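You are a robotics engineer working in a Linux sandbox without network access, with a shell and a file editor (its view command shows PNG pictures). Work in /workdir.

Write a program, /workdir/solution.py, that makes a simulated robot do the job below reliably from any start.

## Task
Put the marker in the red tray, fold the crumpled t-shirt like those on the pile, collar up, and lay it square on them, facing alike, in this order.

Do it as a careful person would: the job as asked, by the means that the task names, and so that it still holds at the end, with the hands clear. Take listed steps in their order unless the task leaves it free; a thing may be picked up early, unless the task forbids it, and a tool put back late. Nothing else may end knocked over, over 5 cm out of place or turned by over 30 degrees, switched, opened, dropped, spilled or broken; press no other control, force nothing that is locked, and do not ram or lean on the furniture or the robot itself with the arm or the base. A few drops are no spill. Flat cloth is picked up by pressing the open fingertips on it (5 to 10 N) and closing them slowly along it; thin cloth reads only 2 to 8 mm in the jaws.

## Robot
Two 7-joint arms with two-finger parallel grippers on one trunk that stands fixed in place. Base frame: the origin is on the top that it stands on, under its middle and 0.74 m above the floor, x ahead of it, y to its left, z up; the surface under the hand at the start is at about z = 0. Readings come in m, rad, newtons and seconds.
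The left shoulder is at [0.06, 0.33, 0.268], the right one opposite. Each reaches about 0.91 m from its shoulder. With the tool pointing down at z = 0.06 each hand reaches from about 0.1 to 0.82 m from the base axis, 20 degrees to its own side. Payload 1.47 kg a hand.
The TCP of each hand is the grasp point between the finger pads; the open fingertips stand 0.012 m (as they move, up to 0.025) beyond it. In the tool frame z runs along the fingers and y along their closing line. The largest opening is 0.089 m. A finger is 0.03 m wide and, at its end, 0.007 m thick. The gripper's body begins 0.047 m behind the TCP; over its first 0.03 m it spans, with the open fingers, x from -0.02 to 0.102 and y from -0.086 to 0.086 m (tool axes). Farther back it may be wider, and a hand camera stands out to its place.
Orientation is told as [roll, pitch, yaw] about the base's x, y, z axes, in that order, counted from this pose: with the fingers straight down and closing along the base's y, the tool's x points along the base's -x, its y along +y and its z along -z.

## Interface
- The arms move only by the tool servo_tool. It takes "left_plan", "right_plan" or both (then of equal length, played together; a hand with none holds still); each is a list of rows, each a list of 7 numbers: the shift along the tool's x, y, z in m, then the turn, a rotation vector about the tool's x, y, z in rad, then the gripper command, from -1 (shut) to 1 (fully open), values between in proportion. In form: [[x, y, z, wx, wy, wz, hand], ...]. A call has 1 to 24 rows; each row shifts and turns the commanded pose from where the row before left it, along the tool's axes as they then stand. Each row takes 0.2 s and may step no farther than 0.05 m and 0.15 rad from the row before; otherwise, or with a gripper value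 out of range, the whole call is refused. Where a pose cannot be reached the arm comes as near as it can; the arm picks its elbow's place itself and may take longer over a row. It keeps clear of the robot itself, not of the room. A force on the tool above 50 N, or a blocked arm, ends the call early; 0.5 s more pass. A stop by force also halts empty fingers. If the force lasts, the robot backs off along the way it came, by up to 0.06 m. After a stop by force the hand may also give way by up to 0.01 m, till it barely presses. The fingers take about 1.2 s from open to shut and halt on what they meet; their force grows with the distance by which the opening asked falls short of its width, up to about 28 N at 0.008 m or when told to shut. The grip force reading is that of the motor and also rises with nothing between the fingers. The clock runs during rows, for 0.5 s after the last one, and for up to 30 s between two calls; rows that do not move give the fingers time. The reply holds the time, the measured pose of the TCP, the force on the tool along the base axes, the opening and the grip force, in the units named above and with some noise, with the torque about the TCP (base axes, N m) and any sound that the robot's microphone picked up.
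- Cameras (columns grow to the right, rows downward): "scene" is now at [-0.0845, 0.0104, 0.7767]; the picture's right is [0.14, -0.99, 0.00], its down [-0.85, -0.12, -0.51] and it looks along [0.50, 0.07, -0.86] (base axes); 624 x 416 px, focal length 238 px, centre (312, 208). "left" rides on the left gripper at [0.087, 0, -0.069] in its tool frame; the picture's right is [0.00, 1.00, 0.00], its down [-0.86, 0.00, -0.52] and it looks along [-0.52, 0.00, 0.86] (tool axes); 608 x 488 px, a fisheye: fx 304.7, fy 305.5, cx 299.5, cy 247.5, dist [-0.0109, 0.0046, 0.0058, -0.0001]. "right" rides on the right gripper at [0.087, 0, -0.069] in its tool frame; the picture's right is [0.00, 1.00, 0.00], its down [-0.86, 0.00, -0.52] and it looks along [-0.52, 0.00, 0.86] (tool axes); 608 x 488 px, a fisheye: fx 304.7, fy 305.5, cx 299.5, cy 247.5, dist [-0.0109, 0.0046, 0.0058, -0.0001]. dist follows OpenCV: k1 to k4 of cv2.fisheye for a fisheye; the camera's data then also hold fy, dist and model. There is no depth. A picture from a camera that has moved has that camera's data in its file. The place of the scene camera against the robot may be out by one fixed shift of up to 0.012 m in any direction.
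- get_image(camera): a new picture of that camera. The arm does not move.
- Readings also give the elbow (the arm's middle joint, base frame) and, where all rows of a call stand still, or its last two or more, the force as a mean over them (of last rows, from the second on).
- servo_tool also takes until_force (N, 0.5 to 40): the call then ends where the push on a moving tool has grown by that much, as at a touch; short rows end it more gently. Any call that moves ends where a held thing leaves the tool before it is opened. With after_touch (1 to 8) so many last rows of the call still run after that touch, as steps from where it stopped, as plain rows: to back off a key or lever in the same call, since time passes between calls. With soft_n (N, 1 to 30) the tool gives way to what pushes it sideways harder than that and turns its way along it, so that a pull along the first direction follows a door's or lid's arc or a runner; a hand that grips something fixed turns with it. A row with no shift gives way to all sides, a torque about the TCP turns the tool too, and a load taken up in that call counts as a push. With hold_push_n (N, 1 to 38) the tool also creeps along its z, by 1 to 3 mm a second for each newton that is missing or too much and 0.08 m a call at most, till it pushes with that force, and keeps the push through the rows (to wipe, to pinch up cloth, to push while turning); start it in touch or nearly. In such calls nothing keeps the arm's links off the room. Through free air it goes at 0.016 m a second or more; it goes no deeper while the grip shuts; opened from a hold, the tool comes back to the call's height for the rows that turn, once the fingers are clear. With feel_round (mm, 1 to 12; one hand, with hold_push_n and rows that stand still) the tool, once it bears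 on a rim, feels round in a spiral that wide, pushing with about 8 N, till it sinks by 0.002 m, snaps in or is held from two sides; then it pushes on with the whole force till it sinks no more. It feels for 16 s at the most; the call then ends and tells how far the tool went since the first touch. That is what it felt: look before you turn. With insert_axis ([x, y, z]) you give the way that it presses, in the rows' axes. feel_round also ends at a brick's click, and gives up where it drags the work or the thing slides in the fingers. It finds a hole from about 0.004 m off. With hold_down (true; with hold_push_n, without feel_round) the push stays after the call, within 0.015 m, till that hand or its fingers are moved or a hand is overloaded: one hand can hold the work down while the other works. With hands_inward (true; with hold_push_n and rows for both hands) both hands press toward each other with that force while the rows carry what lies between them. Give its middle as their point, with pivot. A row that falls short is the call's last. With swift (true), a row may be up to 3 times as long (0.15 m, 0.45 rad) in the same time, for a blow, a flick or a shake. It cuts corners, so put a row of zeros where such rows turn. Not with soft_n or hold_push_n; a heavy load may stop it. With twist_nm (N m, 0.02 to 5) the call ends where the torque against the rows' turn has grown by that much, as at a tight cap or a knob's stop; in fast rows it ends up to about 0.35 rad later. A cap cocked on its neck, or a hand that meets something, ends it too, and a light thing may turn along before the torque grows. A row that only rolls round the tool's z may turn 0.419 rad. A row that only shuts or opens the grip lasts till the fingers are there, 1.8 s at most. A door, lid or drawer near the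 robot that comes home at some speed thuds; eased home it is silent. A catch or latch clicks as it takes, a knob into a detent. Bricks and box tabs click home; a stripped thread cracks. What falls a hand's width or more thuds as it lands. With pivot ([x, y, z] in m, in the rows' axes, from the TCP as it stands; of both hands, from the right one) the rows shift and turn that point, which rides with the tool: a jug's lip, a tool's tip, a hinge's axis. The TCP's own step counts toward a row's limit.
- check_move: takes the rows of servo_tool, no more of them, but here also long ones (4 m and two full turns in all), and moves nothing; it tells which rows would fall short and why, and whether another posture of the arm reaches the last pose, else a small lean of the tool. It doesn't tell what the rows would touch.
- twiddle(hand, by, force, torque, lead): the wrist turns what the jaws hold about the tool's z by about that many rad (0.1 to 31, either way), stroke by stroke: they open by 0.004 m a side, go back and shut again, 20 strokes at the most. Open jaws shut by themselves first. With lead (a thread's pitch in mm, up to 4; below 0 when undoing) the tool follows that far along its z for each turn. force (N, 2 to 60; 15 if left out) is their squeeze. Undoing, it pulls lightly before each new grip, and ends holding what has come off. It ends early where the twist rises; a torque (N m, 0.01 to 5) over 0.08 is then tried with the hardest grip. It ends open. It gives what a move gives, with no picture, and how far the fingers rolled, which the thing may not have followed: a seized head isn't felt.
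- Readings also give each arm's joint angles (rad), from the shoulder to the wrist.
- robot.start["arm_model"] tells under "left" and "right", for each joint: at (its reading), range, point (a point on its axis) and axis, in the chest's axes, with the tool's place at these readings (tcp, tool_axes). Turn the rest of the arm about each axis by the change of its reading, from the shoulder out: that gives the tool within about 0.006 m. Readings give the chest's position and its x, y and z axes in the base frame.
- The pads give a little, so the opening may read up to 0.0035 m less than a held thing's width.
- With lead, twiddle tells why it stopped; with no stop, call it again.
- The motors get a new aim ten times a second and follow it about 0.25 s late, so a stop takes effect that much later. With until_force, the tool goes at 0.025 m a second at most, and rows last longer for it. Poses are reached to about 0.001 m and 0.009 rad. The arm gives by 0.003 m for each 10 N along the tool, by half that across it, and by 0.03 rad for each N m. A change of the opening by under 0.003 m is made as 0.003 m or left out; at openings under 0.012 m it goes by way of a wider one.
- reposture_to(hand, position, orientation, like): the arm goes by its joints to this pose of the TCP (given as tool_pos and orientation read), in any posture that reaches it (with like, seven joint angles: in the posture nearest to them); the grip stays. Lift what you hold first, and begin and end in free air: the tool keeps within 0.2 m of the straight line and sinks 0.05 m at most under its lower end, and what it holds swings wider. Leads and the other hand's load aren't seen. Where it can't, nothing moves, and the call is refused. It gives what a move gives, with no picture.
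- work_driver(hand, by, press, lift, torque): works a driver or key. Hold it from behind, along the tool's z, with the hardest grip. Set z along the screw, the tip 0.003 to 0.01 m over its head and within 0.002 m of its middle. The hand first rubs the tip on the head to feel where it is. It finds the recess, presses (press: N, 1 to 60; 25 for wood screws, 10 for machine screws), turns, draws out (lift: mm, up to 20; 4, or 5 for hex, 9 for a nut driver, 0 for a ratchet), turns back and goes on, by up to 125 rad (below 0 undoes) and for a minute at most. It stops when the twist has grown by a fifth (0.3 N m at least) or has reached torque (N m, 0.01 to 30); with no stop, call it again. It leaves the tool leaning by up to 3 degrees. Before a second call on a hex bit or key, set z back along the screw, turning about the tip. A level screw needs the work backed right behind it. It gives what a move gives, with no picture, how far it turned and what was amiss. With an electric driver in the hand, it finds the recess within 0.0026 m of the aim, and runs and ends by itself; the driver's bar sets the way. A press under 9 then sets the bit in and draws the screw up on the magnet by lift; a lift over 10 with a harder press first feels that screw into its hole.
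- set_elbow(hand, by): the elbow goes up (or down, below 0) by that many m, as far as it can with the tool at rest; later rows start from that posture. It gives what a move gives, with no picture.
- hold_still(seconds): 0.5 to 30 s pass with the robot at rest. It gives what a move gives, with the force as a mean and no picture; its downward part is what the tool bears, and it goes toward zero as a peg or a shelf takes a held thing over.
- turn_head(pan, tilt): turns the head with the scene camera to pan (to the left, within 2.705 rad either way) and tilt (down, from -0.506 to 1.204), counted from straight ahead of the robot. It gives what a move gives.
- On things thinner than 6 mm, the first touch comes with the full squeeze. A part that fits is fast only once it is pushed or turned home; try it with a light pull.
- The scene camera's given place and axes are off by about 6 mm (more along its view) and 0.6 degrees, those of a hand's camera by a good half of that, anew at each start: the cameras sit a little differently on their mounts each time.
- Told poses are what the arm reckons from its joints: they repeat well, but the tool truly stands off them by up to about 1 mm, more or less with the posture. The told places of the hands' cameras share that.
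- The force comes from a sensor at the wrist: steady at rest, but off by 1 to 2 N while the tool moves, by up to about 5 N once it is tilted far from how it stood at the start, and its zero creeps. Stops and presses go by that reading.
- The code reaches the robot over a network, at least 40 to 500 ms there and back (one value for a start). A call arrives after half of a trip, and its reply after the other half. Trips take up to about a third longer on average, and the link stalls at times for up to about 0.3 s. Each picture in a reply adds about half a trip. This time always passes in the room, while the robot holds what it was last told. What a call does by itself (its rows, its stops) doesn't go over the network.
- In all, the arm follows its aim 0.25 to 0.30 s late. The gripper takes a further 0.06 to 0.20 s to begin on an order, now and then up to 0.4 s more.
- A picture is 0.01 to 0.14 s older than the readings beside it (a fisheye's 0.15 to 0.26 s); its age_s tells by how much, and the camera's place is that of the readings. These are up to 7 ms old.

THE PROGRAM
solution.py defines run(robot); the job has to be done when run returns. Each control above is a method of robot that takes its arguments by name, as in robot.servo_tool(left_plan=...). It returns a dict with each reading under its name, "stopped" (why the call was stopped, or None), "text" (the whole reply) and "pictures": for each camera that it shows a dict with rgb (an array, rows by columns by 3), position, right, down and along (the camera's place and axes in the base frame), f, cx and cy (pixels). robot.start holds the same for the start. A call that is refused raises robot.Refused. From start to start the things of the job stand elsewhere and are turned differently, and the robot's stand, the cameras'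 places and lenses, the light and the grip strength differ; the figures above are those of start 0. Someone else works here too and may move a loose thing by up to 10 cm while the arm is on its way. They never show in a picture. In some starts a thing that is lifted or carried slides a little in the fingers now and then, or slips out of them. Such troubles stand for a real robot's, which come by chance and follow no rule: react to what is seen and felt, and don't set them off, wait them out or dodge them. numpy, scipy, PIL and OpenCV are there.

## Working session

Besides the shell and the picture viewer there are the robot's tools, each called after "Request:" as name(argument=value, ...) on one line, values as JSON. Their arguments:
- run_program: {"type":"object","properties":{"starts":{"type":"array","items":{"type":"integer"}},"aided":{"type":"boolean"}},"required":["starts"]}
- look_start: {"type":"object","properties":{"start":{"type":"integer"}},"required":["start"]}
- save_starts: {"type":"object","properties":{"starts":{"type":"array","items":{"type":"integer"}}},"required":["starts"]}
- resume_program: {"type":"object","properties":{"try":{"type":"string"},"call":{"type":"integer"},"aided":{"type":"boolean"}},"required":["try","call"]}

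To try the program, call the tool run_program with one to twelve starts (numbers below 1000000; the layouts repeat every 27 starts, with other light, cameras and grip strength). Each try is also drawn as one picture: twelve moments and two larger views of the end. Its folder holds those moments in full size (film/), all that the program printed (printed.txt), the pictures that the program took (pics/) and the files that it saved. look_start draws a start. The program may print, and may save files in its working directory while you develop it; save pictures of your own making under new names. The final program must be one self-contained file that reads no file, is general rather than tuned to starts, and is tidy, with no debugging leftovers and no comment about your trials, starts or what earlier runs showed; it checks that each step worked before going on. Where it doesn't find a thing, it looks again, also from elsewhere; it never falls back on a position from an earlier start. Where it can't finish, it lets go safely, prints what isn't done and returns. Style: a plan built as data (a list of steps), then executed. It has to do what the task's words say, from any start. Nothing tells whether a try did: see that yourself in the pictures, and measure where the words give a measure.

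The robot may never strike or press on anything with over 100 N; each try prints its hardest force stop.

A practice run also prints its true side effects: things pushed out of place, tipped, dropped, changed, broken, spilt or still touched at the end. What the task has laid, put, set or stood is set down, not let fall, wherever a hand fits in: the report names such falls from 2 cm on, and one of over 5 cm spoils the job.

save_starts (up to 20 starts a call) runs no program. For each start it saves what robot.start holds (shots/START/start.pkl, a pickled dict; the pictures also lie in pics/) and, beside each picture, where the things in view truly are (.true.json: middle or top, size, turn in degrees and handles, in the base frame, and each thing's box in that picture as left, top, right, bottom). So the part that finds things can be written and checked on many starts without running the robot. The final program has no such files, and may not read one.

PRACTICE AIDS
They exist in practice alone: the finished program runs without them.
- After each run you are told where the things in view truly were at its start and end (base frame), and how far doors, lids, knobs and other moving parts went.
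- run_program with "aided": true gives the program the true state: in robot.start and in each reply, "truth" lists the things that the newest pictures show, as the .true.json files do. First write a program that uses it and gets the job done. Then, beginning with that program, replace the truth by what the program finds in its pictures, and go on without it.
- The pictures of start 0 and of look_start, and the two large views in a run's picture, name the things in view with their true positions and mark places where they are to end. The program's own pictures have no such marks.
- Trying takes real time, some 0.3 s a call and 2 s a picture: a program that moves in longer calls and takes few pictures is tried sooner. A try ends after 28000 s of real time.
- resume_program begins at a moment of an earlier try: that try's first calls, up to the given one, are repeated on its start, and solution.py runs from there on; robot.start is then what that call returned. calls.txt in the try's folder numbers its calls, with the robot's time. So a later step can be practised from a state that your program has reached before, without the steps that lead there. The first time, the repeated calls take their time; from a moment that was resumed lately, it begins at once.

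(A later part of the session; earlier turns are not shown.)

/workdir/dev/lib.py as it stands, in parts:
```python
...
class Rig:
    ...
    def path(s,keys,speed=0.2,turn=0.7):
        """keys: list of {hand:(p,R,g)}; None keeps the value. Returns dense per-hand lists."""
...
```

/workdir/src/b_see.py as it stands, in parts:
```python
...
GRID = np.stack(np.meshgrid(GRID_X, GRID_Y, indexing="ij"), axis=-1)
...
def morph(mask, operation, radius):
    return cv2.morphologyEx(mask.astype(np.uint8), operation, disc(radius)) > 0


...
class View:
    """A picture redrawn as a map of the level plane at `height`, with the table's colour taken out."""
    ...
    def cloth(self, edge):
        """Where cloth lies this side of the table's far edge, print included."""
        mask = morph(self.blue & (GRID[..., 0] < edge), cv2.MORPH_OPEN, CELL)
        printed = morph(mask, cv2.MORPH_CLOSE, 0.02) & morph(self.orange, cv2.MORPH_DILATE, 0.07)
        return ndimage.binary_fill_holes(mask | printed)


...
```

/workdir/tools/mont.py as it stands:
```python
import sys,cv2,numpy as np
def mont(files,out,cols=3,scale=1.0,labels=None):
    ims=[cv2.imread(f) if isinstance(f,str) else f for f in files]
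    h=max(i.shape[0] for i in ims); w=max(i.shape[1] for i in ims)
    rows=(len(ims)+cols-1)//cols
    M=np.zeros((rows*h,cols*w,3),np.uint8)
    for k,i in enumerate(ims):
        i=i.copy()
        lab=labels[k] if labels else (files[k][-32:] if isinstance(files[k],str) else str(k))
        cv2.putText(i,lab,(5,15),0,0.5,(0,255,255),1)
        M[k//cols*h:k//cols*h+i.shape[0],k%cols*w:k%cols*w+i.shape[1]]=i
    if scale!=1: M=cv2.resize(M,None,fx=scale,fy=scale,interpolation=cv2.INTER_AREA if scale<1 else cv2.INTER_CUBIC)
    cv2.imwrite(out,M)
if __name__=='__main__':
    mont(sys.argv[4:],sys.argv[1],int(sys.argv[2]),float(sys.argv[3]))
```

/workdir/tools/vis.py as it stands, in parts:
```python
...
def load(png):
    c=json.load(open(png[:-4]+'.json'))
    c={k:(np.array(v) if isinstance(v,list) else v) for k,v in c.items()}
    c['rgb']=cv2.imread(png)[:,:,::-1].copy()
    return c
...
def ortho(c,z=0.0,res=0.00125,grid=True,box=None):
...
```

```bash
cd /workdir; cat src/a_head.py src/b_see.py; cat tools/vis.py tools/o.py tools/reach.py tools/tperc.py; cat dev/e2.py dev/e3.py
```

```text
"""Put the marker in the tray, fold the t-shirt and lay it on the pile.

Everything is in the robot's base frame; lengths are in metres, headings in degrees.
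"""
import math

import cv2
import numpy as np
from scipy import ndimage, optimize
from scipy.spatial.transform import Rotation


class Trouble(Exception):
    """A step did not do what it should."""


def unit(heading):
    return np.array([math.cos(math.radians(heading)), math.sin(math.radians(heading))])


def heading_of(v):
    return math.degrees(math.atan2(v[1], v[0]))


def nearest_turn(angle, to, period=360.0):
    """The angle, give or take whole periods, that is nearest to `to`."""
    return to + (angle - to + period / 2) % period - period / 2


# ---------------------------------------------------------------- seeing

CELL = 0.002
GRID_X = np.arange(-0.10, 0.76, CELL)
GRID_Y = np.arange(-0.50, 0.92, CELL)
GRID = np.stack(np.meshgrid(GRID_X, GRID_Y, indexing="ij"), axis=-1)


def project(picture, points):
    """Pixel (column, row) of points in the base frame."""
    d = points - picture["position"]
    x, y, z = d @ picture["right"], d @ picture["down"], d @ picture["along"]
    if picture.get("model") == "fisheye":
        r = np.hypot(x, y) + 1e-9
        t = np.arctan2(r, z)
        scale = t * np.polyval([*picture["dist"][::-1], 1.0], t * t) / r
    else:
        scale = 1.0 / np.maximum(z, 1e-6)
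    return (picture["cx"] + picture["f"] * scale * x,
            picture["cy"] + picture.get("fy", picture["f"]) * scale * y)


def disc(radius):
    n = 2 * int(round(radius / CELL)) + 1
    return cv2.getStructuringElement(cv2.MORPH_ELLIPSE, (n, n))


def morph(mask, operation, radius):
    return cv2.morphologyEx(mask.astype(np.uint8), operation, disc(radius)) > 0


def blobs(mask, least_area):
    """Connected parts of a mask, the largest first."""
    count, labels, stats, _ = cv2.connectedComponentsWithStats(mask.astype(np.uint8))
    order = sorted(range(1, count), key=lambda i: -stats[i, cv2.CC_STAT_AREA])
    return [labels == i for i in order if stats[i, cv2.CC_STAT_AREA] * CELL ** 2 >= least_area]


def sample(image, points):
    """Values of a map of the table at (x, y) points."""
    cells = (np.asarray(points) - GRID[0, 0]) / CELL
    return ndimage.map_coordinates(image.astype(np.float32, copy=False), np.moveaxis(cells, -1, 0),
                                   order=1, mode="nearest")


def outline(mask):
    """The outer boundary of a mask's largest part, as (x, y) points."""
    found = cv2.findContours(mask.astype(np.uint8), cv2.RETR_EXTERNAL, cv2.CHAIN_APPROX_NONE)[0]
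    return max(found, key=cv2.contourArea)[:, 0, ::-1] * CELL + GRID[0, 0]


def long_axis(points):
    """Middle, heading, length and width of an elongated patch of points."""
    middle = points.mean(axis=0)
    spread, axes = np.linalg.eigh(np.cov((points - middle).T))
    return middle, heading_of(axes[:, 1]), *np.sqrt(12 * spread[::-1])


class Box:
    """A rectangle on the table; its length lies along `heading`."""

    def __init__(self, middle, heading, length=0.0, width=0.0):
        self.middle, self.heading = np.array(middle, float), heading
        self.length, self.width = length, width
        self.along, self.across = unit(heading), unit(heading + 90)

    @classmethod
    def around(cls, points, near=0.0):
        """The smallest box round the points, with its length within 45 degrees of `near`."""
        angle = cv2.minAreaRect((points * 1000).astype(np.float32))[2]
        frame = cls((0, 0), nearest_turn(angle, near, 90))
        local = frame.local(points)
        low, high = local.min(axis=0), local.max(axis=0)
        return cls(frame.at(*(low + high) / 2), frame.heading, *(high - low))

    def at(self, along, across):
        return self.middle + along * self.along + across * self.across

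    def local(self, points):
        return (np.asarray(points) - self.middle) @ np.array([self.along, self.across]).T

    def covers(self, points, margin=0.0):
        return np.all(np.abs(self.local(points)) <= np.array([self.length, self.width]) / 2 + margin, axis=-1)


class View:
    """A picture redrawn as a map of the level plane at `height`, with the table's colour taken out."""

    def __init__(self, picture, height=0.0):
        self.picture, self.height = picture, height
        rgb = np.asarray(picture["rgb"], np.float32)
        column, row = project(picture, np.dstack([GRID, np.full(GRID.shape[:2], height)]))
        self.seen = (column > 1) & (column < rgb.shape[1] - 2) & (row > 1) & (row < rgb.shape[0] - 2)
        if picture.get("model") == "fisheye":
            lens = np.hypot(column - picture["cx"], row - picture["cy"]) < 325
            fingers = (row > 255) & (np.abs(column - picture["cx"]) < 165 + 0.7 * (row - 255))
            self.seen &= lens & ~fingers
        flat = cv2.remap(rgb, column.astype(np.float32), row.astype(np.float32), cv2.INTER_LINEAR)
        self.rgb = cv2.GaussianBlur(flat, (0, 0), 0.6) / self.white(rgb) + 1e-3
        red, green, blue = np.moveaxis(self.rgb, -1, 0)
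        self.grey = self.rgb.mean(axis=-1)
        self.blue = self.seen & (blue > 1.62 * red) & (blue > 1.25 * green) & (blue > 0.08)
        self.red = self.seen & (red > 1.7 * green) & (red > 1.7 * blue) & (green < 1.25 * blue) & (red > 0.2)
        warm = self.seen & (red > 1.35 * blue) & (green > 1.15 * blue) & (red > 0.3)
        self.yellow = warm & (green > 0.74 * red) & (green > 1.6 * blue)
        self.orange = warm & (green < 0.78 * red) & ~self.red

    @staticmethod
    def white(rgb):
        """The colour of the bright, nearly grey things in a picture: the table and the arms."""
        pixels = rgb[::4, ::4].reshape(-1, 3)
        pixels = pixels[(pixels.min(axis=1) > 0.72 * pixels.max(axis=1)) & (pixels.min(axis=1) > 40)]
        if len(pixels) < 100:
            return np.full(3, 180.0, np.float32)
        light = pixels.sum(axis=1)
        return np.median(pixels[light >= np.percentile(light, 60)], axis=0)

    def cloth(self, edge):
        """Where cloth lies this side of the table's far edge, print included."""
        mask = morph(self.blue & (GRID[..., 0] < edge), cv2.MORPH_OPEN, CELL)
        printed = morph(mask, cv2.MORPH_CLOSE, 0.02) & morph(self.orange, cv2.MORPH_DILATE, 0.07)
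        return ndimage.binary_fill_holes(mask | printed)


def find_table_edge(view):
    """The x of the table's far edge: the farthest straight step from a bright top down to the floor."""
    neutral = view.rgb.min(axis=-1)
    step = np.zeros_like(neutral)
    step[3:-3] = neutral[:-6] - neutral[6:]
    bright = np.roll(neutral, 3, axis=0) > 0.6
    usable = morph(view.seen, cv2.MORPH_ERODE, 0.01) & (np.abs(GRID[..., 1] - 0.2) < 0.5)
    votes = (np.clip(step, 0, 0.3) * (bright & usable)).sum(axis=1) * (GRID_X > 0.3)
    votes = ndimage.uniform_filter1d(votes, 3)
    if votes.max() * CELL < 0.03:
        return None
    peak = np.flatnonzero(votes > 0.6 * votes.max())[-1]
    near = slice(peak - 8, peak + 4)
    return float(np.average(GRID_X[near], weights=votes[near] ** 2))


MARKER_LENGTH, MARKER_RADIUS, MARKER_CAP = 0.13, 0.01, 0.038


def find_marker(picture):
    """The marker as a Box: its yellow cap, and the way in which a barrel leads off from that."""
    view = View(picture, MARKER_RADIUS)
    for cap in blobs(morph(view.yellow, cv2.MORPH_OPEN, CELL), 2.5e-4):
        middle, axis, length, width = long_axis(GRID[cap])
        if not (length < 0.06 and 0.012 < width < 0.035):
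            continue
        light = np.minimum(view.rgb[..., 2], 1.3)
        best = None
        for heading in np.concatenate([axis + np.arange(-30, 31), axis + np.arange(150, 211)]):
            frame = Box(middle, heading)
            along, across = np.meshgrid(np.arange(0.026, 0.104, 0.003), np.arange(-0.015, 0.0151, 0.0015))
            strip = sample(light, frame.at(along[..., None], across[..., None]))
            slope = np.median(np.diff(strip, axis=1 - 1), axis=1)
            barrel = np.percentile(strip[7:14], 20)
            score = np.abs(slope).sum() * min(barrel, 0.7) ** 2
            if best is None or score > best[0]:
                best = score, frame
        frame = best[1]
        return Box(frame.at((MARKER_LENGTH - MARKER_CAP) / 2, 0), frame.heading, MARKER_LENGTH, 2 * MARKER_RADIUS)
    return None


TRAY_RIM = 0.025


def find_tray(picture):
    view = View(picture, 0.8 * TRAY_RIM)
    for part in blobs(morph(view.red, cv2.MORPH_CLOSE, 0.006), 0.008):
        if (morph(part, cv2.MORPH_DILATE, 0.004) & ~view.seen).any():
            continue
        points = cv2.convexHull(GRID[part].astype(np.float32))[:, 0]
        return Box.around(points, long_axis(GRID[part])[1])
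    return None


def find_prints(view):
    """Each chest print as a Box at its orange bar, heading from the collar toward the hem."""
    prints = []
    letters = view.seen & (view.rgb.min(axis=-1) > 0.45) & ~view.orange
    letters &= morph(view.blue, cv2.MORPH_CLOSE, 0.014)
    for bar in blobs(morph(view.orange & morph(view.blue, cv2.MORPH_CLOSE, 0.02), cv2.MORPH_CLOSE, 0.004), 4e-4):
        middle, axis, length, width = long_axis(GRID[bar])
        if length < 0.07 or width > 0.03:
            continue
        sides = [Box(middle + 0.03 * unit(axis + turn), axis + turn, 0.04, length) for turn in (90, -90)]
        collar_side = max(sides, key=lambda side: (letters & side.covers(GRID)).sum())
        prints.append(Box(middle, nearest_turn(collar_side.heading + 180, 0), width, length))
    return prints


PILE_HEIGHT = 0.04


def find_pile(picture, edge):
    """The pile as a Box heading from its collar toward its fold, and its print."""
    view = View(picture, 0.8 * PILE_HEIGHT)
    cloth = view.cloth(edge)
    for core in blobs(morph(cloth, cv2.MORPH_OPEN, 0.05), 0.07):
        marks = [mark for mark in find_prints(View(picture, PILE_HEIGHT)) if sample(core, [mark.middle])[0] > 0.5]
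        if not marks:
            continue
        rough = Box.around(GRID[core], marks[0].heading)
        if core.sum() * CELL ** 2 < 0.85 * rough.length * rough.width:
            continue
        local = rough.local(GRID[cloth & rough.covers(GRID, 0.035)])
        ends = np.percentile(local[np.abs(local[:, 1]) < rough.width / 2 - 0.02, 0], [0.1, 99.7])
        middle = rough.at(ends.mean(), 0)
        pile = Box(middle, rough.heading, ends[1] - ends[0], rough.width)
        if not (pile.covers(GRID, 0.005) & ~view.seen).any():
            return pile, marks[0]
    return None


import json,cv2,numpy as np,sys,os
sys.path.insert(0,os.path.dirname(__file__))
from mont import mont
def load(png):
    c=json.load(open(png[:-4]+'.json'))
    c={k:(np.array(v) if isinstance(v,list) else v) for k,v in c.items()}
    c['rgb']=cv2.imread(png)[:,:,::-1].copy()
    return c
def project(c,P):
    d=np.asarray(P,float)-c['position']
    x,y,z=d@c['right'],d@c['down'],d@c['along']
    if c.get('model')=='fisheye':
        r=np.hypot(x,y)+1e-12; t=np.arctan2(r,z); k=c['dist']
        td=t*(1+k[0]*t**2+k[1]*t**4+k[2]*t**6+k[3]*t**8)
        return np.stack([c['cx']+c['f']*td*x/r,c['cy']+c['fy']*td*y/r],-1)
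    z=np.maximum(z,1e-6)
    return np.stack([c['cx']+c['f']*x/z,c['cy']+c['f']*y/z],-1)
X0,X1,Y0,Y1=-0.1,0.7,-0.45,0.85
def ortho(c,z=0.0,res=0.00125,grid=True,box=None):
    x0,x1,y0,y1=box or (X0,X1,Y0,Y1)
    xs=np.arange(x1,x0,-res); ys=np.arange(y1,y0,-res)
    P=np.stack(list(np.meshgrid(xs,ys,indexing='ij'))+[np.full((len(xs),len(ys)),z)],-1)
    uv=project(c,P).astype(np.float32)
    im=cv2.remap(c['rgb'][:,:,::-1],uv[...,0],uv[...,1],cv2.INTER_CUBIC)
    im=np.ascontiguousarray(im)
    if grid:
        o=im.copy()
        for x in np.arange(np.ceil(x0*10)/10,x1,0.1):
            r=int(round((x1-x)/res)); cv2.line(o,(0,r),(im.shape[1],r),(0,255,0),1); cv2.putText(im,'%.1f'%x,(2,r-2),0,0.4,(0,255,255),1);cv2.putText(o,'%.1f'%x,(2,r-2),0,0.4,(0,255,255),1)
        for y in np.arange(np.ceil(y0*10)/10,y1,0.1):
            r=int(round((y1-y)/res)); cv2.line(o,(r,0),(r,im.shape[0]),(0,255,0),1); cv2.putText(im,'%.1f'%y,(r+2,im.shape[0]-4),0,0.4,(0,255,255),1);cv2.putText(o,'%.1f'%y,(r+2,im.shape[0]-4),0,0.4,(0,255,255),1)
        im=cv2.addWeighted(im,0.75,o,0.25,0)
    return im
if __name__=='__main__':
    out,cols,z=sys.argv[1],int(sys.argv[2]),float(sys.argv[3])
    fs=sys.argv[4:]
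    mont([ortho(load(f),z,res=0.00125*(1 if len(fs)<3 else 1.4 if cols<3 else 2.1)) for f in fs],out,cols,1,labels=[f[-32:] for f in fs])
import sys; sys.path.insert(0,'tools')
from vis import *
# usage: o.py z res x0 x1 y0 y1 cols files...
z,res=float(sys.argv[1]),float(sys.argv[2]); box=[float(a) for a in sys.argv[3:7]]; cols=int(sys.argv[7]); fs=sys.argv[8:]
def br(i): return np.clip(255*(i/255.)**0.7,0,255).astype(np.uint8)
mont([br(ortho(load(f),z,res=res,box=box)) for f in fs],'v/m1.png',cols,1,labels=[f[-32:] for f in fs])
import sys; sys.path.insert(0,'dev')
from lib import *
def reach(h,p,R,seed=None):
    a=Arm(MODEL[h]); best=None
    for sd in ([seed] if seed is not None else [[0,-0.2,0,2,0,1.3,0],[0,0.5,0,1,0,1.3,1.5],[0,0.5,0,1,0,1.3,-1.5]]):
        q,e=a.ik(np.array(p,float),R,sd,200)
        if best is None or e<best[1]-1e-3: best=(q,e)
    print(h,p,'err %.4f'%best[1],np.round(best[0],2)); return best[0]
if __name__=='__main__':
    for p in ([0.45,0.38,0.55],[0.66,0.38,0.5],[0.66,0.38,0.2],[0.4,0.38,0.1]): reach('left',p,ori(270,45,0))
    for p in ([0.45,-0.2,0.55],[0.66,-0.2,0.5],[0.66,-0.2,0.2],[0.4,-0.2,0.1]): reach('right',p,ori(135,45,0))
    for p in ([0.14,0.5,0.04],[0.2,0.45,0.04],[0.25,0.4,0.04],[0.1,0.59,0.08],[0.2,0.33,0.04]): reach('left',p,ori(270))
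    for p in ([0.1,-0.1,0.04],[0.15,-0.15,0.04],[0.2,-0.2,0.04]): reach('right',p,ori(135))
import sys,json,pickle; sys.path.insert(0,'tools')
exec(open('src/a_head.py').read()+open('src/b_see.py').read())
import vis
def truth(i):
    T={}
    for c in ['scene','left','right']:
        for x in json.load(open(f'shots/{i}/pics/000_{c}.true.json'))['things']:
            if 'centre' in x: T[x['name']]=x
    return T
def show(v):
    im=np.clip(v.rgb[:,:,::-1]*170,0,255).astype(np.uint8); im[~v.seen]//=3
    for m,c in((v.cloth(0.7),(255,255,0)),(v.red,(0,255,0)),(v.yellow,(255,0,255)),(v.orange,(0,0,255))):
        cv2.drawContours(im,cv2.findContours(m.astype(np.uint8),cv2.RETR_LIST,1)[0],-1,c,1)
    return np.ascontiguousarray(im[::-1,::-1])
if __name__=='__main__':
  ims=[]
  for i in range(30):
    s=pickle.load(open(f'shots/{i}/start.pkl','rb')); T=truth(i); o=[str(i)]
    e0=T['blue work t-shirt']['centre'][0]+0.213
    for c in ['left','right']:
        p=s['pictures'][c]; v=View(p)
        e=find_table_edge(v); m=find_marker(p); t=find_tray(p)
        o.append(c[0]+' e%s'%(e and round((e-e0)*1000)))
        if m: o.append('M%s %d'%(np.round((m.middle-T['marker']['centre'][:2])*1000).astype(int),nearest_turn(m.heading-T['marker']['yaw'],0,180)))
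        if t: o.append('T%s %d'%(np.round((t.middle-T['red tray']['centre'][:2])*1000).astype(int),nearest_turn(t.heading-T['red tray']['yaw']+90,0,180)))
        if i in(3,9,22,12): ims.append(show(v))
    print(*o)
  vis.mont(ims,'v/m1.png',3,0.8)
  p=pickle.load(open('shots/23/start.pkl','rb'))['pictures']['left']
  r=find_pile(p,0.61); print(r and [vars(b) for b in r])
def run(robot):
    r=Rig(robot); r.status('start')
    v={0.3769:0,0.356:1,0.3592:2,0.3741:3}[robot.start['left_tool_pos'][0]]
    w,yaw=[(0.04,-135),(0.025,-135),(0.04,-225),(0.06,-135)][v]
    home(r,'left',[0.42,0.25,0.33]); r.status('home')
    home(r,'right',[0.42,-0.1,0.3]); r.status('home')
    r.pic('right'); r.pic('left')
    pinch(r,{'right':([0.345,-0.075],yaw,w)})
    r.pic('right')
    r.move({'right':([0.33,-0.07,0.12],)},{'right':([0.2,-0.1,0.15],),'left':([0.48,0.1,0.22],ori(150))}); r.status('lift')
    r.pic('scene');r.pic('left')
def run(robot):
    r=Rig(robot); r.status('start')
    pinch(r,{'left':([0.42,-0.085],145,0.04)})
    r.pic('left')
    r.move({'left':([0.45,-0.03,0.2],),'right':([0.27,-0.2,0.3],)},{'left':([0.45,0.33,0.55],ori(270,45,0)),'right':([0.45,-0.2,0.55],ori(135,45,0))}); r.status('lift')
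    r.pic('scene')
    r.move({'left':([0.66,0.38,0.5],),'right':([0.66,-0.2,0.5],)}); r.status('out')
    r.pic('scene')
    r.move({'left':([0.66,0.38,0.2],),'right':([0.66,-0.2,0.2],)},{'left':([0.5,0.38,0.08],),'right':([0.5,-0.2,0.08],)}); r.status('low')
    r.pic('scene')
    r.move({'left':([0.25,0.42,0.08],ori(270)),'right':([0.15,-0.15,0.08],ori(135))}); r.status('drag')
    r.pic('scene')
```

```bash
cd /workdir; ls runs/008_start14 runs/008_start14/pics; cat runs/008_start14/log.txt | head -60; cat runs/008_start14/calls.txt | cut -c1-200; cat shots/14/pics/000_scene.true.json
```

```text
runs/008_start14:
calls.txt
curtain.json
curtain.png
film
film.png
log.txt
pics
printed.txt
solution.py

runs/008_start14/pics:
029_scene.json
029_scene.png
032_scene.json
032_scene.png
036_scene.json
036_scene.png
038_scene.json
038_scene.png
039_left.json
039_left.png
040_right.json
040_right.png
042_scene.json
042_scene.png
043_left.json
043_left.png
044_right.json
044_right.png
048_scene.json
048_scene.png
049_left.json
049_left.png
050_right.json
050_right.png
[0] start t=39.6 real=0 stop=
     l [0.4514, 0.3317, 0.5467] [45.0, -0.0, -90.0] F [0.3, -3.4, -0.1] w 0.0028 10.6 q [-0.26, -0.74, 0.13, 2.09, 0.22, 1.02, 1.4]
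     r [0.45, -0.1985, 0.5512] [-35.0, 30.0, 126.0] F [-0.6, 2.5, 0.0] w 0.0036 23.2 q [0.16, -0.64, 0.19, 2.01, -0.16, 1.03, 1.17]
[1] out t=42.8 real=43 stop=
     l [0.6795, 0.4712, 0.4009] [18.0, 4.0, -89.0] F [0.3, -2.7, 0.4] w 0.0028 10.8 q [-0.34, 0.34, 0.16, 1.22, -0.07, 1.27, 1.39]
     r [0.6803, -0.0609, 0.3982] [-25.0, 3.0, 119.0] F [-0.7, 2.3, -0.2] w 0.0036 23.5 q [0.23, 0.39, 0.25, 1.22, -0.12, 1.11, 1.51]
   TRUTH {'top_z': 0.4, 'own_corners': [[0.668, 0.502, 0.398], [0.696, 0.517, -0.075], [0.647, 0.076, -0.256], [0.689, -0.084, 0.376]], 'lies_open': 0.11, 'neck': [0.667, -0.089, 0.073]}
[5] low t=50.2 real=146 stop=
     l [0.3582, 0.4896, 0.099] [0.0, -0.0, -89.0] F [-0.3, -3.3, -0.3] w 0.0028 10.0 q [-0.52, -0.22, 0.03, 2.69, 0.02, 0.67, 1.08]
     r [0.2608, -0.0361, 0.0795] [-0.0, -0.0, 110.0] F [1.1, 3.2, -0.4] w 0.0036 22.4 q [0.58, -0.12, 0.4, 2.65, 0.08, 0.59, 2.14]
   TRUTH {'top_z': 0.099, 'own_corners': [[0.353, 0.526, 0.099], [0.589, 0.478, -0.218], [0.575, -0.032, -0.307], [0.257, -0.062, 0.057]], 'lies_open': 0.52, 'neck': [0.517, -0.132, 0.002]}
[7] drag t=52.4 real=189 stop=
     l [0.1896, 0.4982, 0.219] [-2.0, -3.0, -90.0] F [-0.5, -2.7, 0.0] w 0.0028 10.9 q [-0.73, -0.93, -0.15, 2.76, -0.11, 1.36, 0.78]
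     r [0.1301, -0.0251, 0.2987] [-0.0, 0.0, 100.0] F [0.5, 2.8, -1.3] w 0.0036 23.4 q [0.71, -0.66, 0.48, 2.35, 0.28, 1.41, 2.45]
   TRUTH {'top_z': 0.293, 'own_corners': [[0.186, 0.536, 0.218], [0.52, 0.476, 0.031], [0.569, -0.073, 0.001], [0.123, -0.051, 0.276]], 'lies_open': 0.67, 'neck': [0.192, -0.115, 0.018]}
   TRUTH {'top_z': 0.293, 'own_corners': [[0.186, 0.536, 0.218], [0.52, 0.476, 0.031], [0.569, -0.073, 0.001], [0.123, -0.051, 0.277]], 'lies_open': 0.67, 'neck': [0.192, -0.115, 0.015]}
   TRUTH {'top_z': 0.293, 'own_corners': [[0.185, 0.536, 0.218], [0.52, 0.476, 0.031], [0.569, -0.073, 0.001], [0.123, -0.051, 0.277]], 'lies_open': 0.67, 'neck': [0.192, -0.115, 0.016]}
[11] over t=56.0 real=261 stop=
     l [0.2499, 0.4985, 0.0796] [-10.0, -9.0, -89.0] F [-0.3, -2.1, 0.0] w 0.0028 10.7 q [-0.6, -0.28, -0.14, 2.77, -0.05, 0.89, 0.89]
     r [0.2804, -0.0252, 0.0497] [-0.0, 0.0, 100.0] F [0.1, 1.5, 0.3] w 0.0036 22.9 q [0.42, 0.05, 0.52, 2.59, -0.06, 0.51, 2.39]
   TRUTH {'top_z': 0.077, 'own_corners': [[0.237, 0.53, 0.077], [0.521, 0.476, 0.031], [0.569, -0.073, 0.001], [0.274, -0.05, 0.028]], 'lies_open': 0.68, 'neck': [0.191, -0.119, 0.002]}
   TRUTH {'top_z': 0.078, 'own_corners': [[0.237, 0.531, 0.077], [0.521, 0.476, 0.031], [0.569, -0.073, 0.001], [0.274, -0.05, 0.028]], 'lies_open': 0.68, 'neck': [0.191, -0.119, 0.002]}
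   TRUTH {'top_z': 0.078, 'own_corners': [[0.237, 0.531, 0.077], [0.521, 0.476, 0.031], [0.569, -0.073, 0.001], [0.274, -0.05, 0.028]], 'lies_open': 0.68, 'neck': [0.191, -0.119, 0.002]}
[16] up t=61.4 real=328 stop=
     l [0.2497, 0.4191, 0.4199] [-0.0, 0.0, -160.0] F [-0.4, -0.1, -0.3] w 0.0396 0.0 q [-0.18, -0.84, -0.12, 2.14, -0.09, 1.83, 0.07]
     r [0.2508, -0.0004, 0.4182] [0.0, 0.0, 160.0] F [0.0, 0.5, -0.1] w 0.0396 0.0 q [0.62, -0.3, 0.33, 1.78, 0.1, 1.65, 1.3]
   TRUTH {'top_z': 0.078, 'own_corners': [[0.283, 0.5, 0.049], [0.521, 0.476, 0.032], [0.569, -0.073, 0.001], [0.316, -0.021, 0.027]], 'lies_open': 0.66, 'neck': [0.192, -0.12, 0.002]}
   TRUTH {'top_z': 0.078, 'own_corners': [[0.283, 0.5, 0.049], [0.521, 0.476, 0.032], [0.569, -0.073, 0.001], [0.316, -0.021, 0.027]], 'lies_open': 0.66, 'neck': [0.192, -0.12, 0.002]}
   TRUTH {'top_z': 0.078, 'own_corners': [[0.283, 0.5, 0.049], [0.521, 0.476, 0.032], [0.569, -0.073, 0.001], [0.316, -0.021, 0.027]], 'lies_open': 0.66, 'neck': [0.192, -0.12, 0.002]}
1 3.7 s reposture_to
2 8.1 s reposture_to
3 8.2 s get_image
4 8.4 s get_image
5 10.5 s servo_tool
6 11.6 s servo_tool
7 13.8 s servo_tool
8 17.8 s servo_tool
9 17.9 s get_image
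10 20.9 s servo_tool
11 21.0 s get_image
12 21.2 s get_image
13 22.9 s servo_tool
14 24.7 s servo_tool
15 26.8 s servo_tool
16 34.2 s servo_tool
17 34.3 s get_image
18 39.5 s servo_tool
19 39.6 s get_image
20 42.8 s servo_tool
21 44.1 s turn_head
22 44.2 s get_image
23 45.8 s turn_head
24 50.2 s servo_tool
25 50.3 s get_image
26 52.4 s servo_tool
27 52.4 s get_image
28 52.6 s get_image
29 52.8 s get_image
30 56.0 s servo_tool
31 56.2 s get_image
32 56.3 s get_image
33 56.5 s get_image
34 58.0 s servo_tool
35 61.4 s servo_tool
36 61.5 s get_image
37 61.6 s get_image
38 62.0 s get_image
{"time_s": 0.0, "things": [{"name": "marker", "centre": [0.521, 0.473, 0.01], "size": [0.13, 0.021, 0.019], "yaw": 78.0, "tilt": 0, "foot_top_z": [0.0, 0.019], "box": [148, 148, 189, 163]}, {"name": "red tray", "top": [0.343, -0.26, 0.004], "size": [0.104, 0.194], "yaw": 91.0}, {"name": "blue work t-shirt", "centre": [0.352, 0.154, 0.02], "corners": [[0.448, -0.09, 0.011], [0.357, 0.422, 0.023], [0.322, 0.405, 0.025], [0.303, -0.067, 0.007]], "top_z": 0.055, "own_corners": [[0.428, -0.099, 0.01], [0.367, 0.095, 0.001], [0.333, 0.195, 0.02], [0.362, -0.111, 0.006]], "lies_open": 0.25, "neck": [0.324, 0.108, 0.002], "box": [167, 181, 362, 258]}, {"name": "red tray", "centre": [0.343, -0.26, 0.013], "size": [0.11, 0.2, 0.025], "yaw": 91.0, "tilt": 0, "foot_top_z": [0.0, 0.025], "box": [389, 185, 440, 253]}, {"name": "folded blue t-shirt", "centre": [0.277, 0.589, 0.029], "size": [0.286, 0.372, 0.02], "yaw": 91.0, "tilt": 0, "foot_top_z": [0.02, 0.039], "box": [26, 166, 164, 282]}, {"name": "folded blue t-shirt", "centre": [0.271, 0.583, 0.01], "size": [0.286, 0.372, 0.02], "yaw": 89.0, "tilt": 0, "foot_top_z": [0.0, 0.02], "box": [67, 176, 170, 287]}]}
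```

View /workdir/start0/pics/000_scene.png

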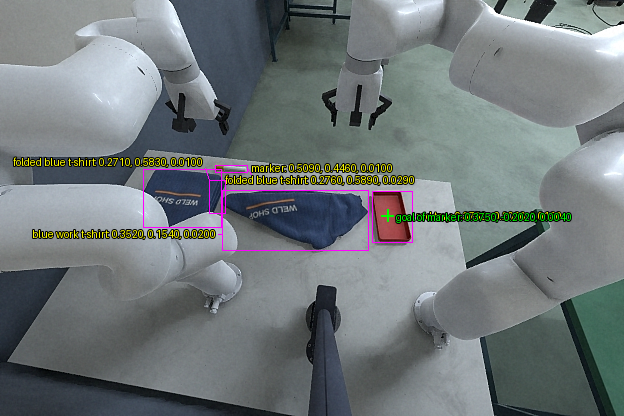

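```bash
cd /workdir; python3 tools/o.py 0.005 0.0013 0.0 0.7 -0.42 0.85 1 runs/008_start14/pics/049_left.png runs/008_start14/pics/050_right.png; cp v/m1.png v/m2.png; python3 tools/mont.py v/m3.png 2 1 runs/008_start14/pics/0{38_scene,40_right,42_scene,48_scene}.png
```

```text
(no output)
```

View /workdir/v/m2.png

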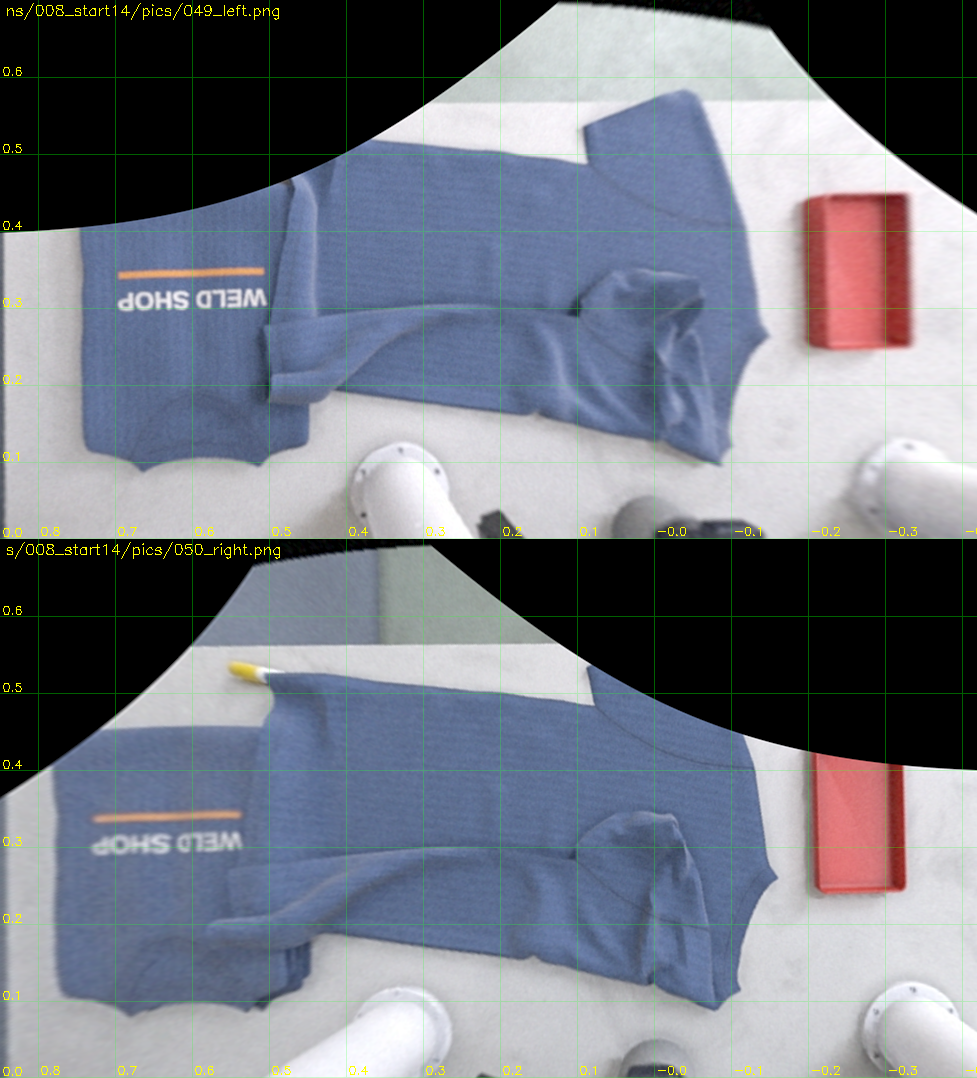

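View /workdir/v/m3.png

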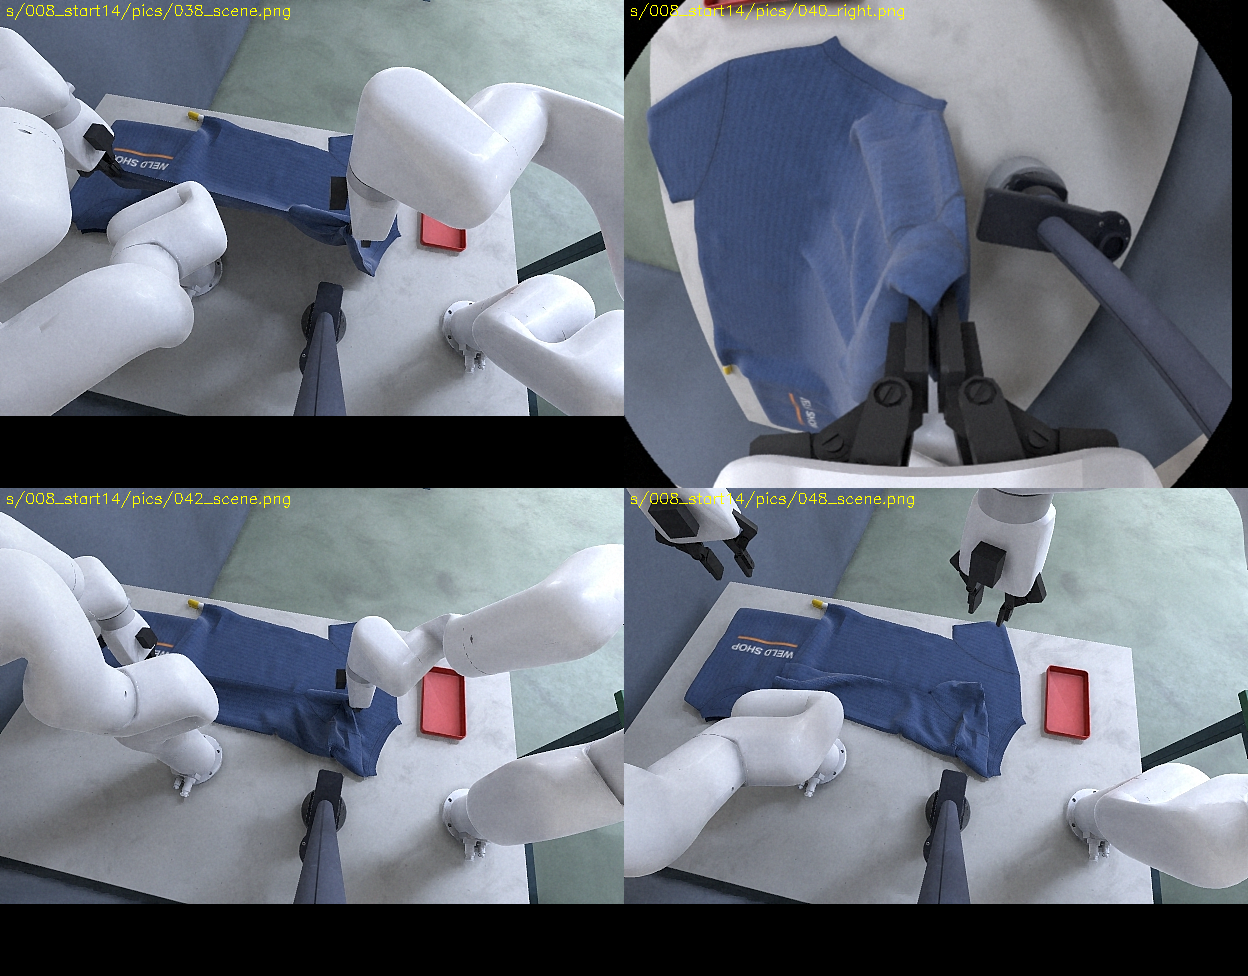

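```bash
cd /workdir; ls runs/005_start14/pics runs/006_start14/pics runs/004_start3/pics | grep png; cat runs/005_start14/log.txt | cut -c1-220; python3 tools/o.py 0.008 0.001 0.1 0.62 -0.3 0.5 2 runs/005_start14/pics/*left.png runs/005_start14/pics/*right.png
```

```text
000_left.png
000_right.png
000_scene.png
002_scene.png
004_right.png
009_right.png
011_scene.png
012_left.png
014_scene.png
015_left.png
000_left.png
000_right.png
000_scene.png
004_right.png
005_left.png
011_right.png
014_scene.png
015_left.png
016_left.png
023_left.png
026_scene.png
028_scene.png
030_scene.png
032_scene.pngcat: runs/005_start14/log.txt: No such file or directory
```

View /workdir/v/m1.png

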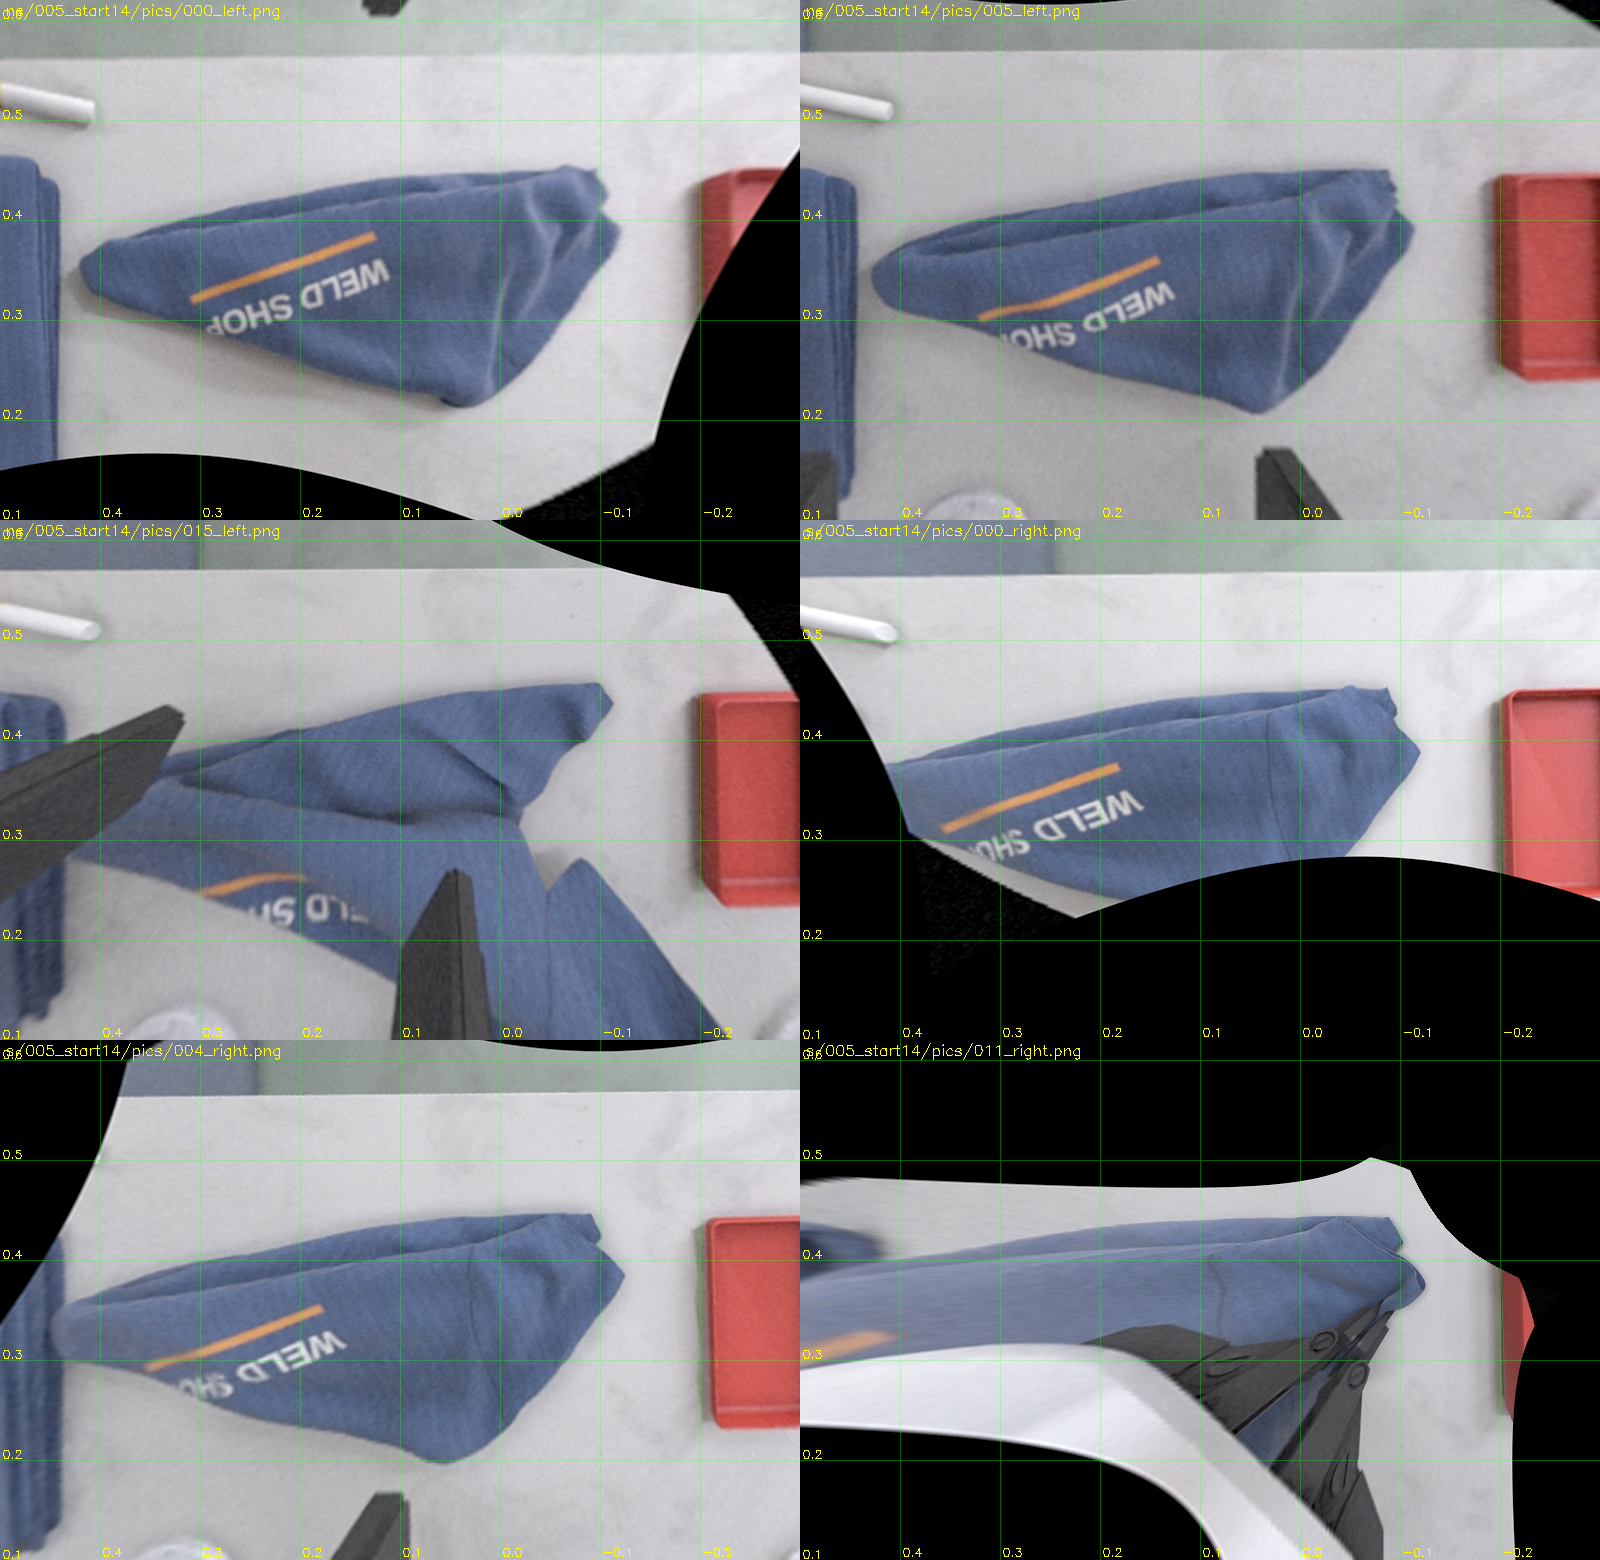

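```bash
cd /workdir; python3 tools/o.py 0.003 0.0006 0.05 0.62 -0.2 0.2 2 runs/008_start14/pics/040_right.png runs/008_start14/pics/049_left.png; python3 - <<'E'
import sys; sys.path.insert(0,'tools')
import vis,numpy as np
exec(open('src/a_head.py').read()+open('src/b_see.py').read())
import pickle
# colour statistics of cloth, table, floor
for i in range(0,30,2):
    s=pickle.load(open(f'shots/{i}/start.pkl','rb'))
    for c in ['left']:
        v=View(s['pictures'][c]); r=v.rgb[...,2]/v.rgb[...,0]
        core=morph(v.cloth(0.46),cv2.MORPH_ERODE,0.008)&~morph(v.orange,cv2.MORPH_DILATE,0.06)
        near=morph(v.cloth(0.7),cv2.MORPH_DILATE,0.03)&~morph(v.cloth(0.7),cv2.MORPH_DILATE,0.008)&v.seen&(GRID[...,0]<0.46)
        print(i,np.percentile(r[core],[0.5,5,50]).round(2),np.percentile(v.grey[core],[5,50,99]).round(2),np.percentile(r[near],[50,95,99]).round(2),np.percentile(v.grey[near],[5,50]).round(2))
E
```

```text
0 [1.61 1.67 1.8 ] [0.32 0.39 0.52] [0.98 1.35 1.54] [0.46 0.84]
2 [1.6  1.66 1.86] [0.31 0.38 0.52] [0.99 1.1  1.5 ] [0.48 0.69]
4 [1.57 1.65 1.82] [0.33 0.39 0.53] [0.99 1.1  1.51] [0.51 0.81]
6 [1.62 1.67 1.78] [0.28 0.37 0.47] [0.98 1.02 1.11] [0.43 0.74]
8 [1.63 1.68 1.82] [0.26 0.36 0.49] [0.98 1.01 1.08] [0.42 0.8 ]
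10 [1.56 1.75 1.9 ] [0.3  0.39 0.48] [1.   1.45 1.58] [0.52 0.9 ]
12 [1.68 1.71 1.81] [0.3  0.39 0.49] [1.   1.02 1.06] [0.44 0.79]
14 [1.63 1.68 1.79] [0.31 0.37 0.48] [1.   1.06 1.46] [0.44 0.82]
16 [1.57 1.71 1.78] [0.37 0.43 0.52] [1.01 1.57 1.6 ] [0.46 0.78]
18 [1.61 1.65 1.78] [0.3  0.37 0.48] [1.   1.02 1.07] [0.46 0.83]
20 [1.55 1.61 1.8 ] [0.32 0.43 0.56] [1.   1.43 1.55] [0.63 0.9 ]
22 [1.5  1.69 1.8 ] [0.33 0.38 0.53] [0.98 1.02 1.37] [0.49 0.78]
24 [1.64 1.7  1.82] [0.3  0.38 0.46] [1.01 1.05 1.22] [0.47 0.82]
26 [1.65 1.7  1.8 ] [0.31 0.38 0.49] [0.98 1.02 1.15] [0.44 0.8 ]
28 [1.54 1.64 1.8 ] [0.34 0.4  0.52] [0.99 1.55 1.59] [0.45 0.77]
```

View /workdir/v/m1.png

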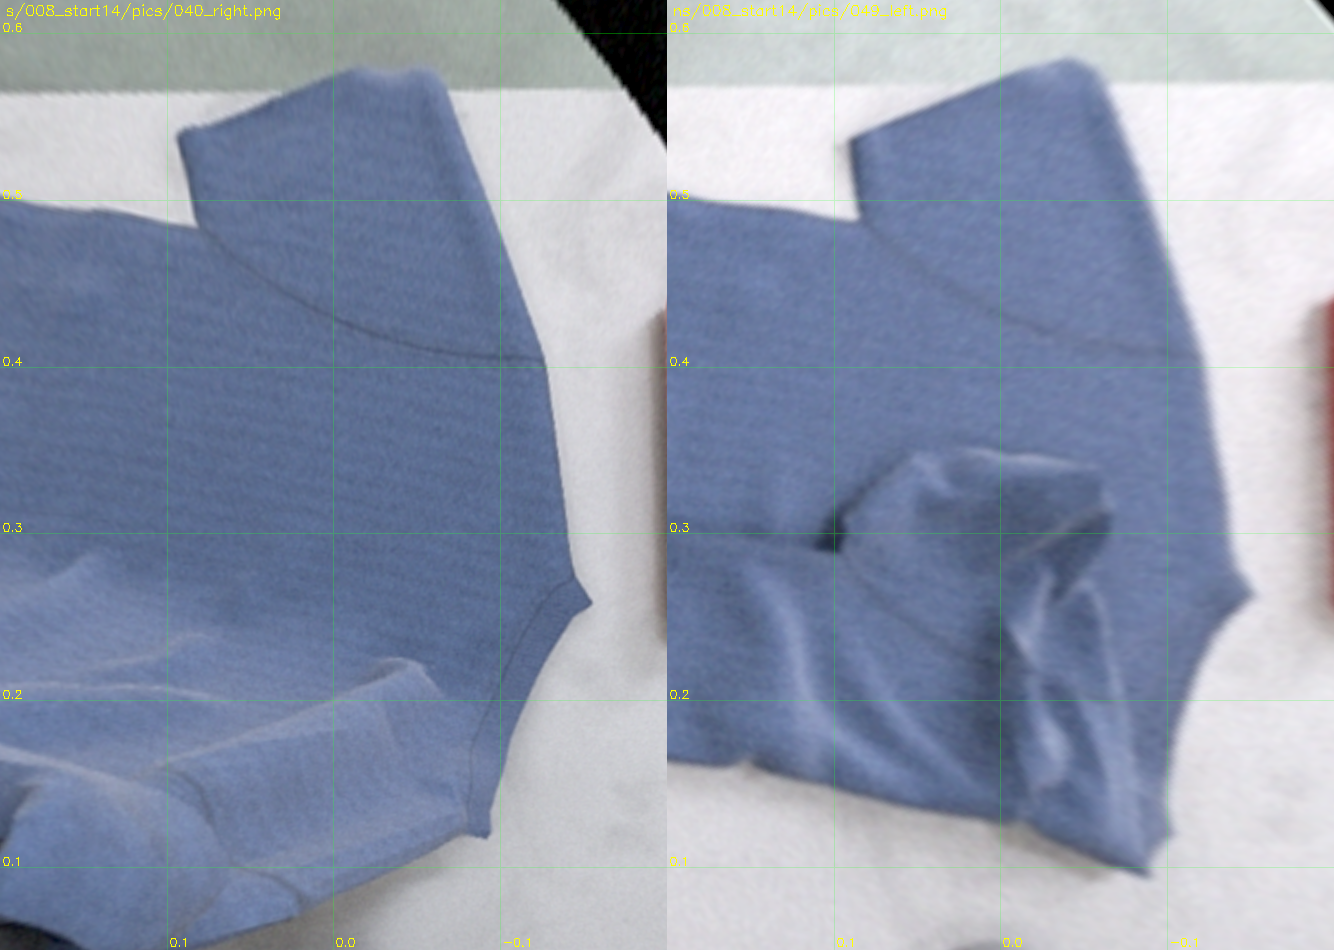

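```bash
cd /workdir; python3 - <<'E'
import sys; sys.path.insert(0,'tools')
from vis import *
ims=[]
for f in ['040_right','050_right']:
    c=load('runs/008_start14/pics/%s.png'%f)
    im=ortho(c,0.003,res=0.0008,grid=False,box=(0.08,0.6,-0.18,0.78)).astype(np.float32).mean(2)
    hp=cv2.GaussianBlur(im,(0,0),1.3)-cv2.GaussianBlur(im,(0,0),7)
    ims.append(cv2.cvtColor(np.clip(128+hp*35,0,255).astype(np.uint8),8))
mont(ims,'v/m1.png',1,1)
E
python3 tools/mont.py v/m2.png 2 1 runs/008_start14/curtain.png runs/008_start14/pics/036_scene.png runs/006_start14/pics/026_scene.png runs/008_start14/pics/039_left.png
```

```text
(no output)
```

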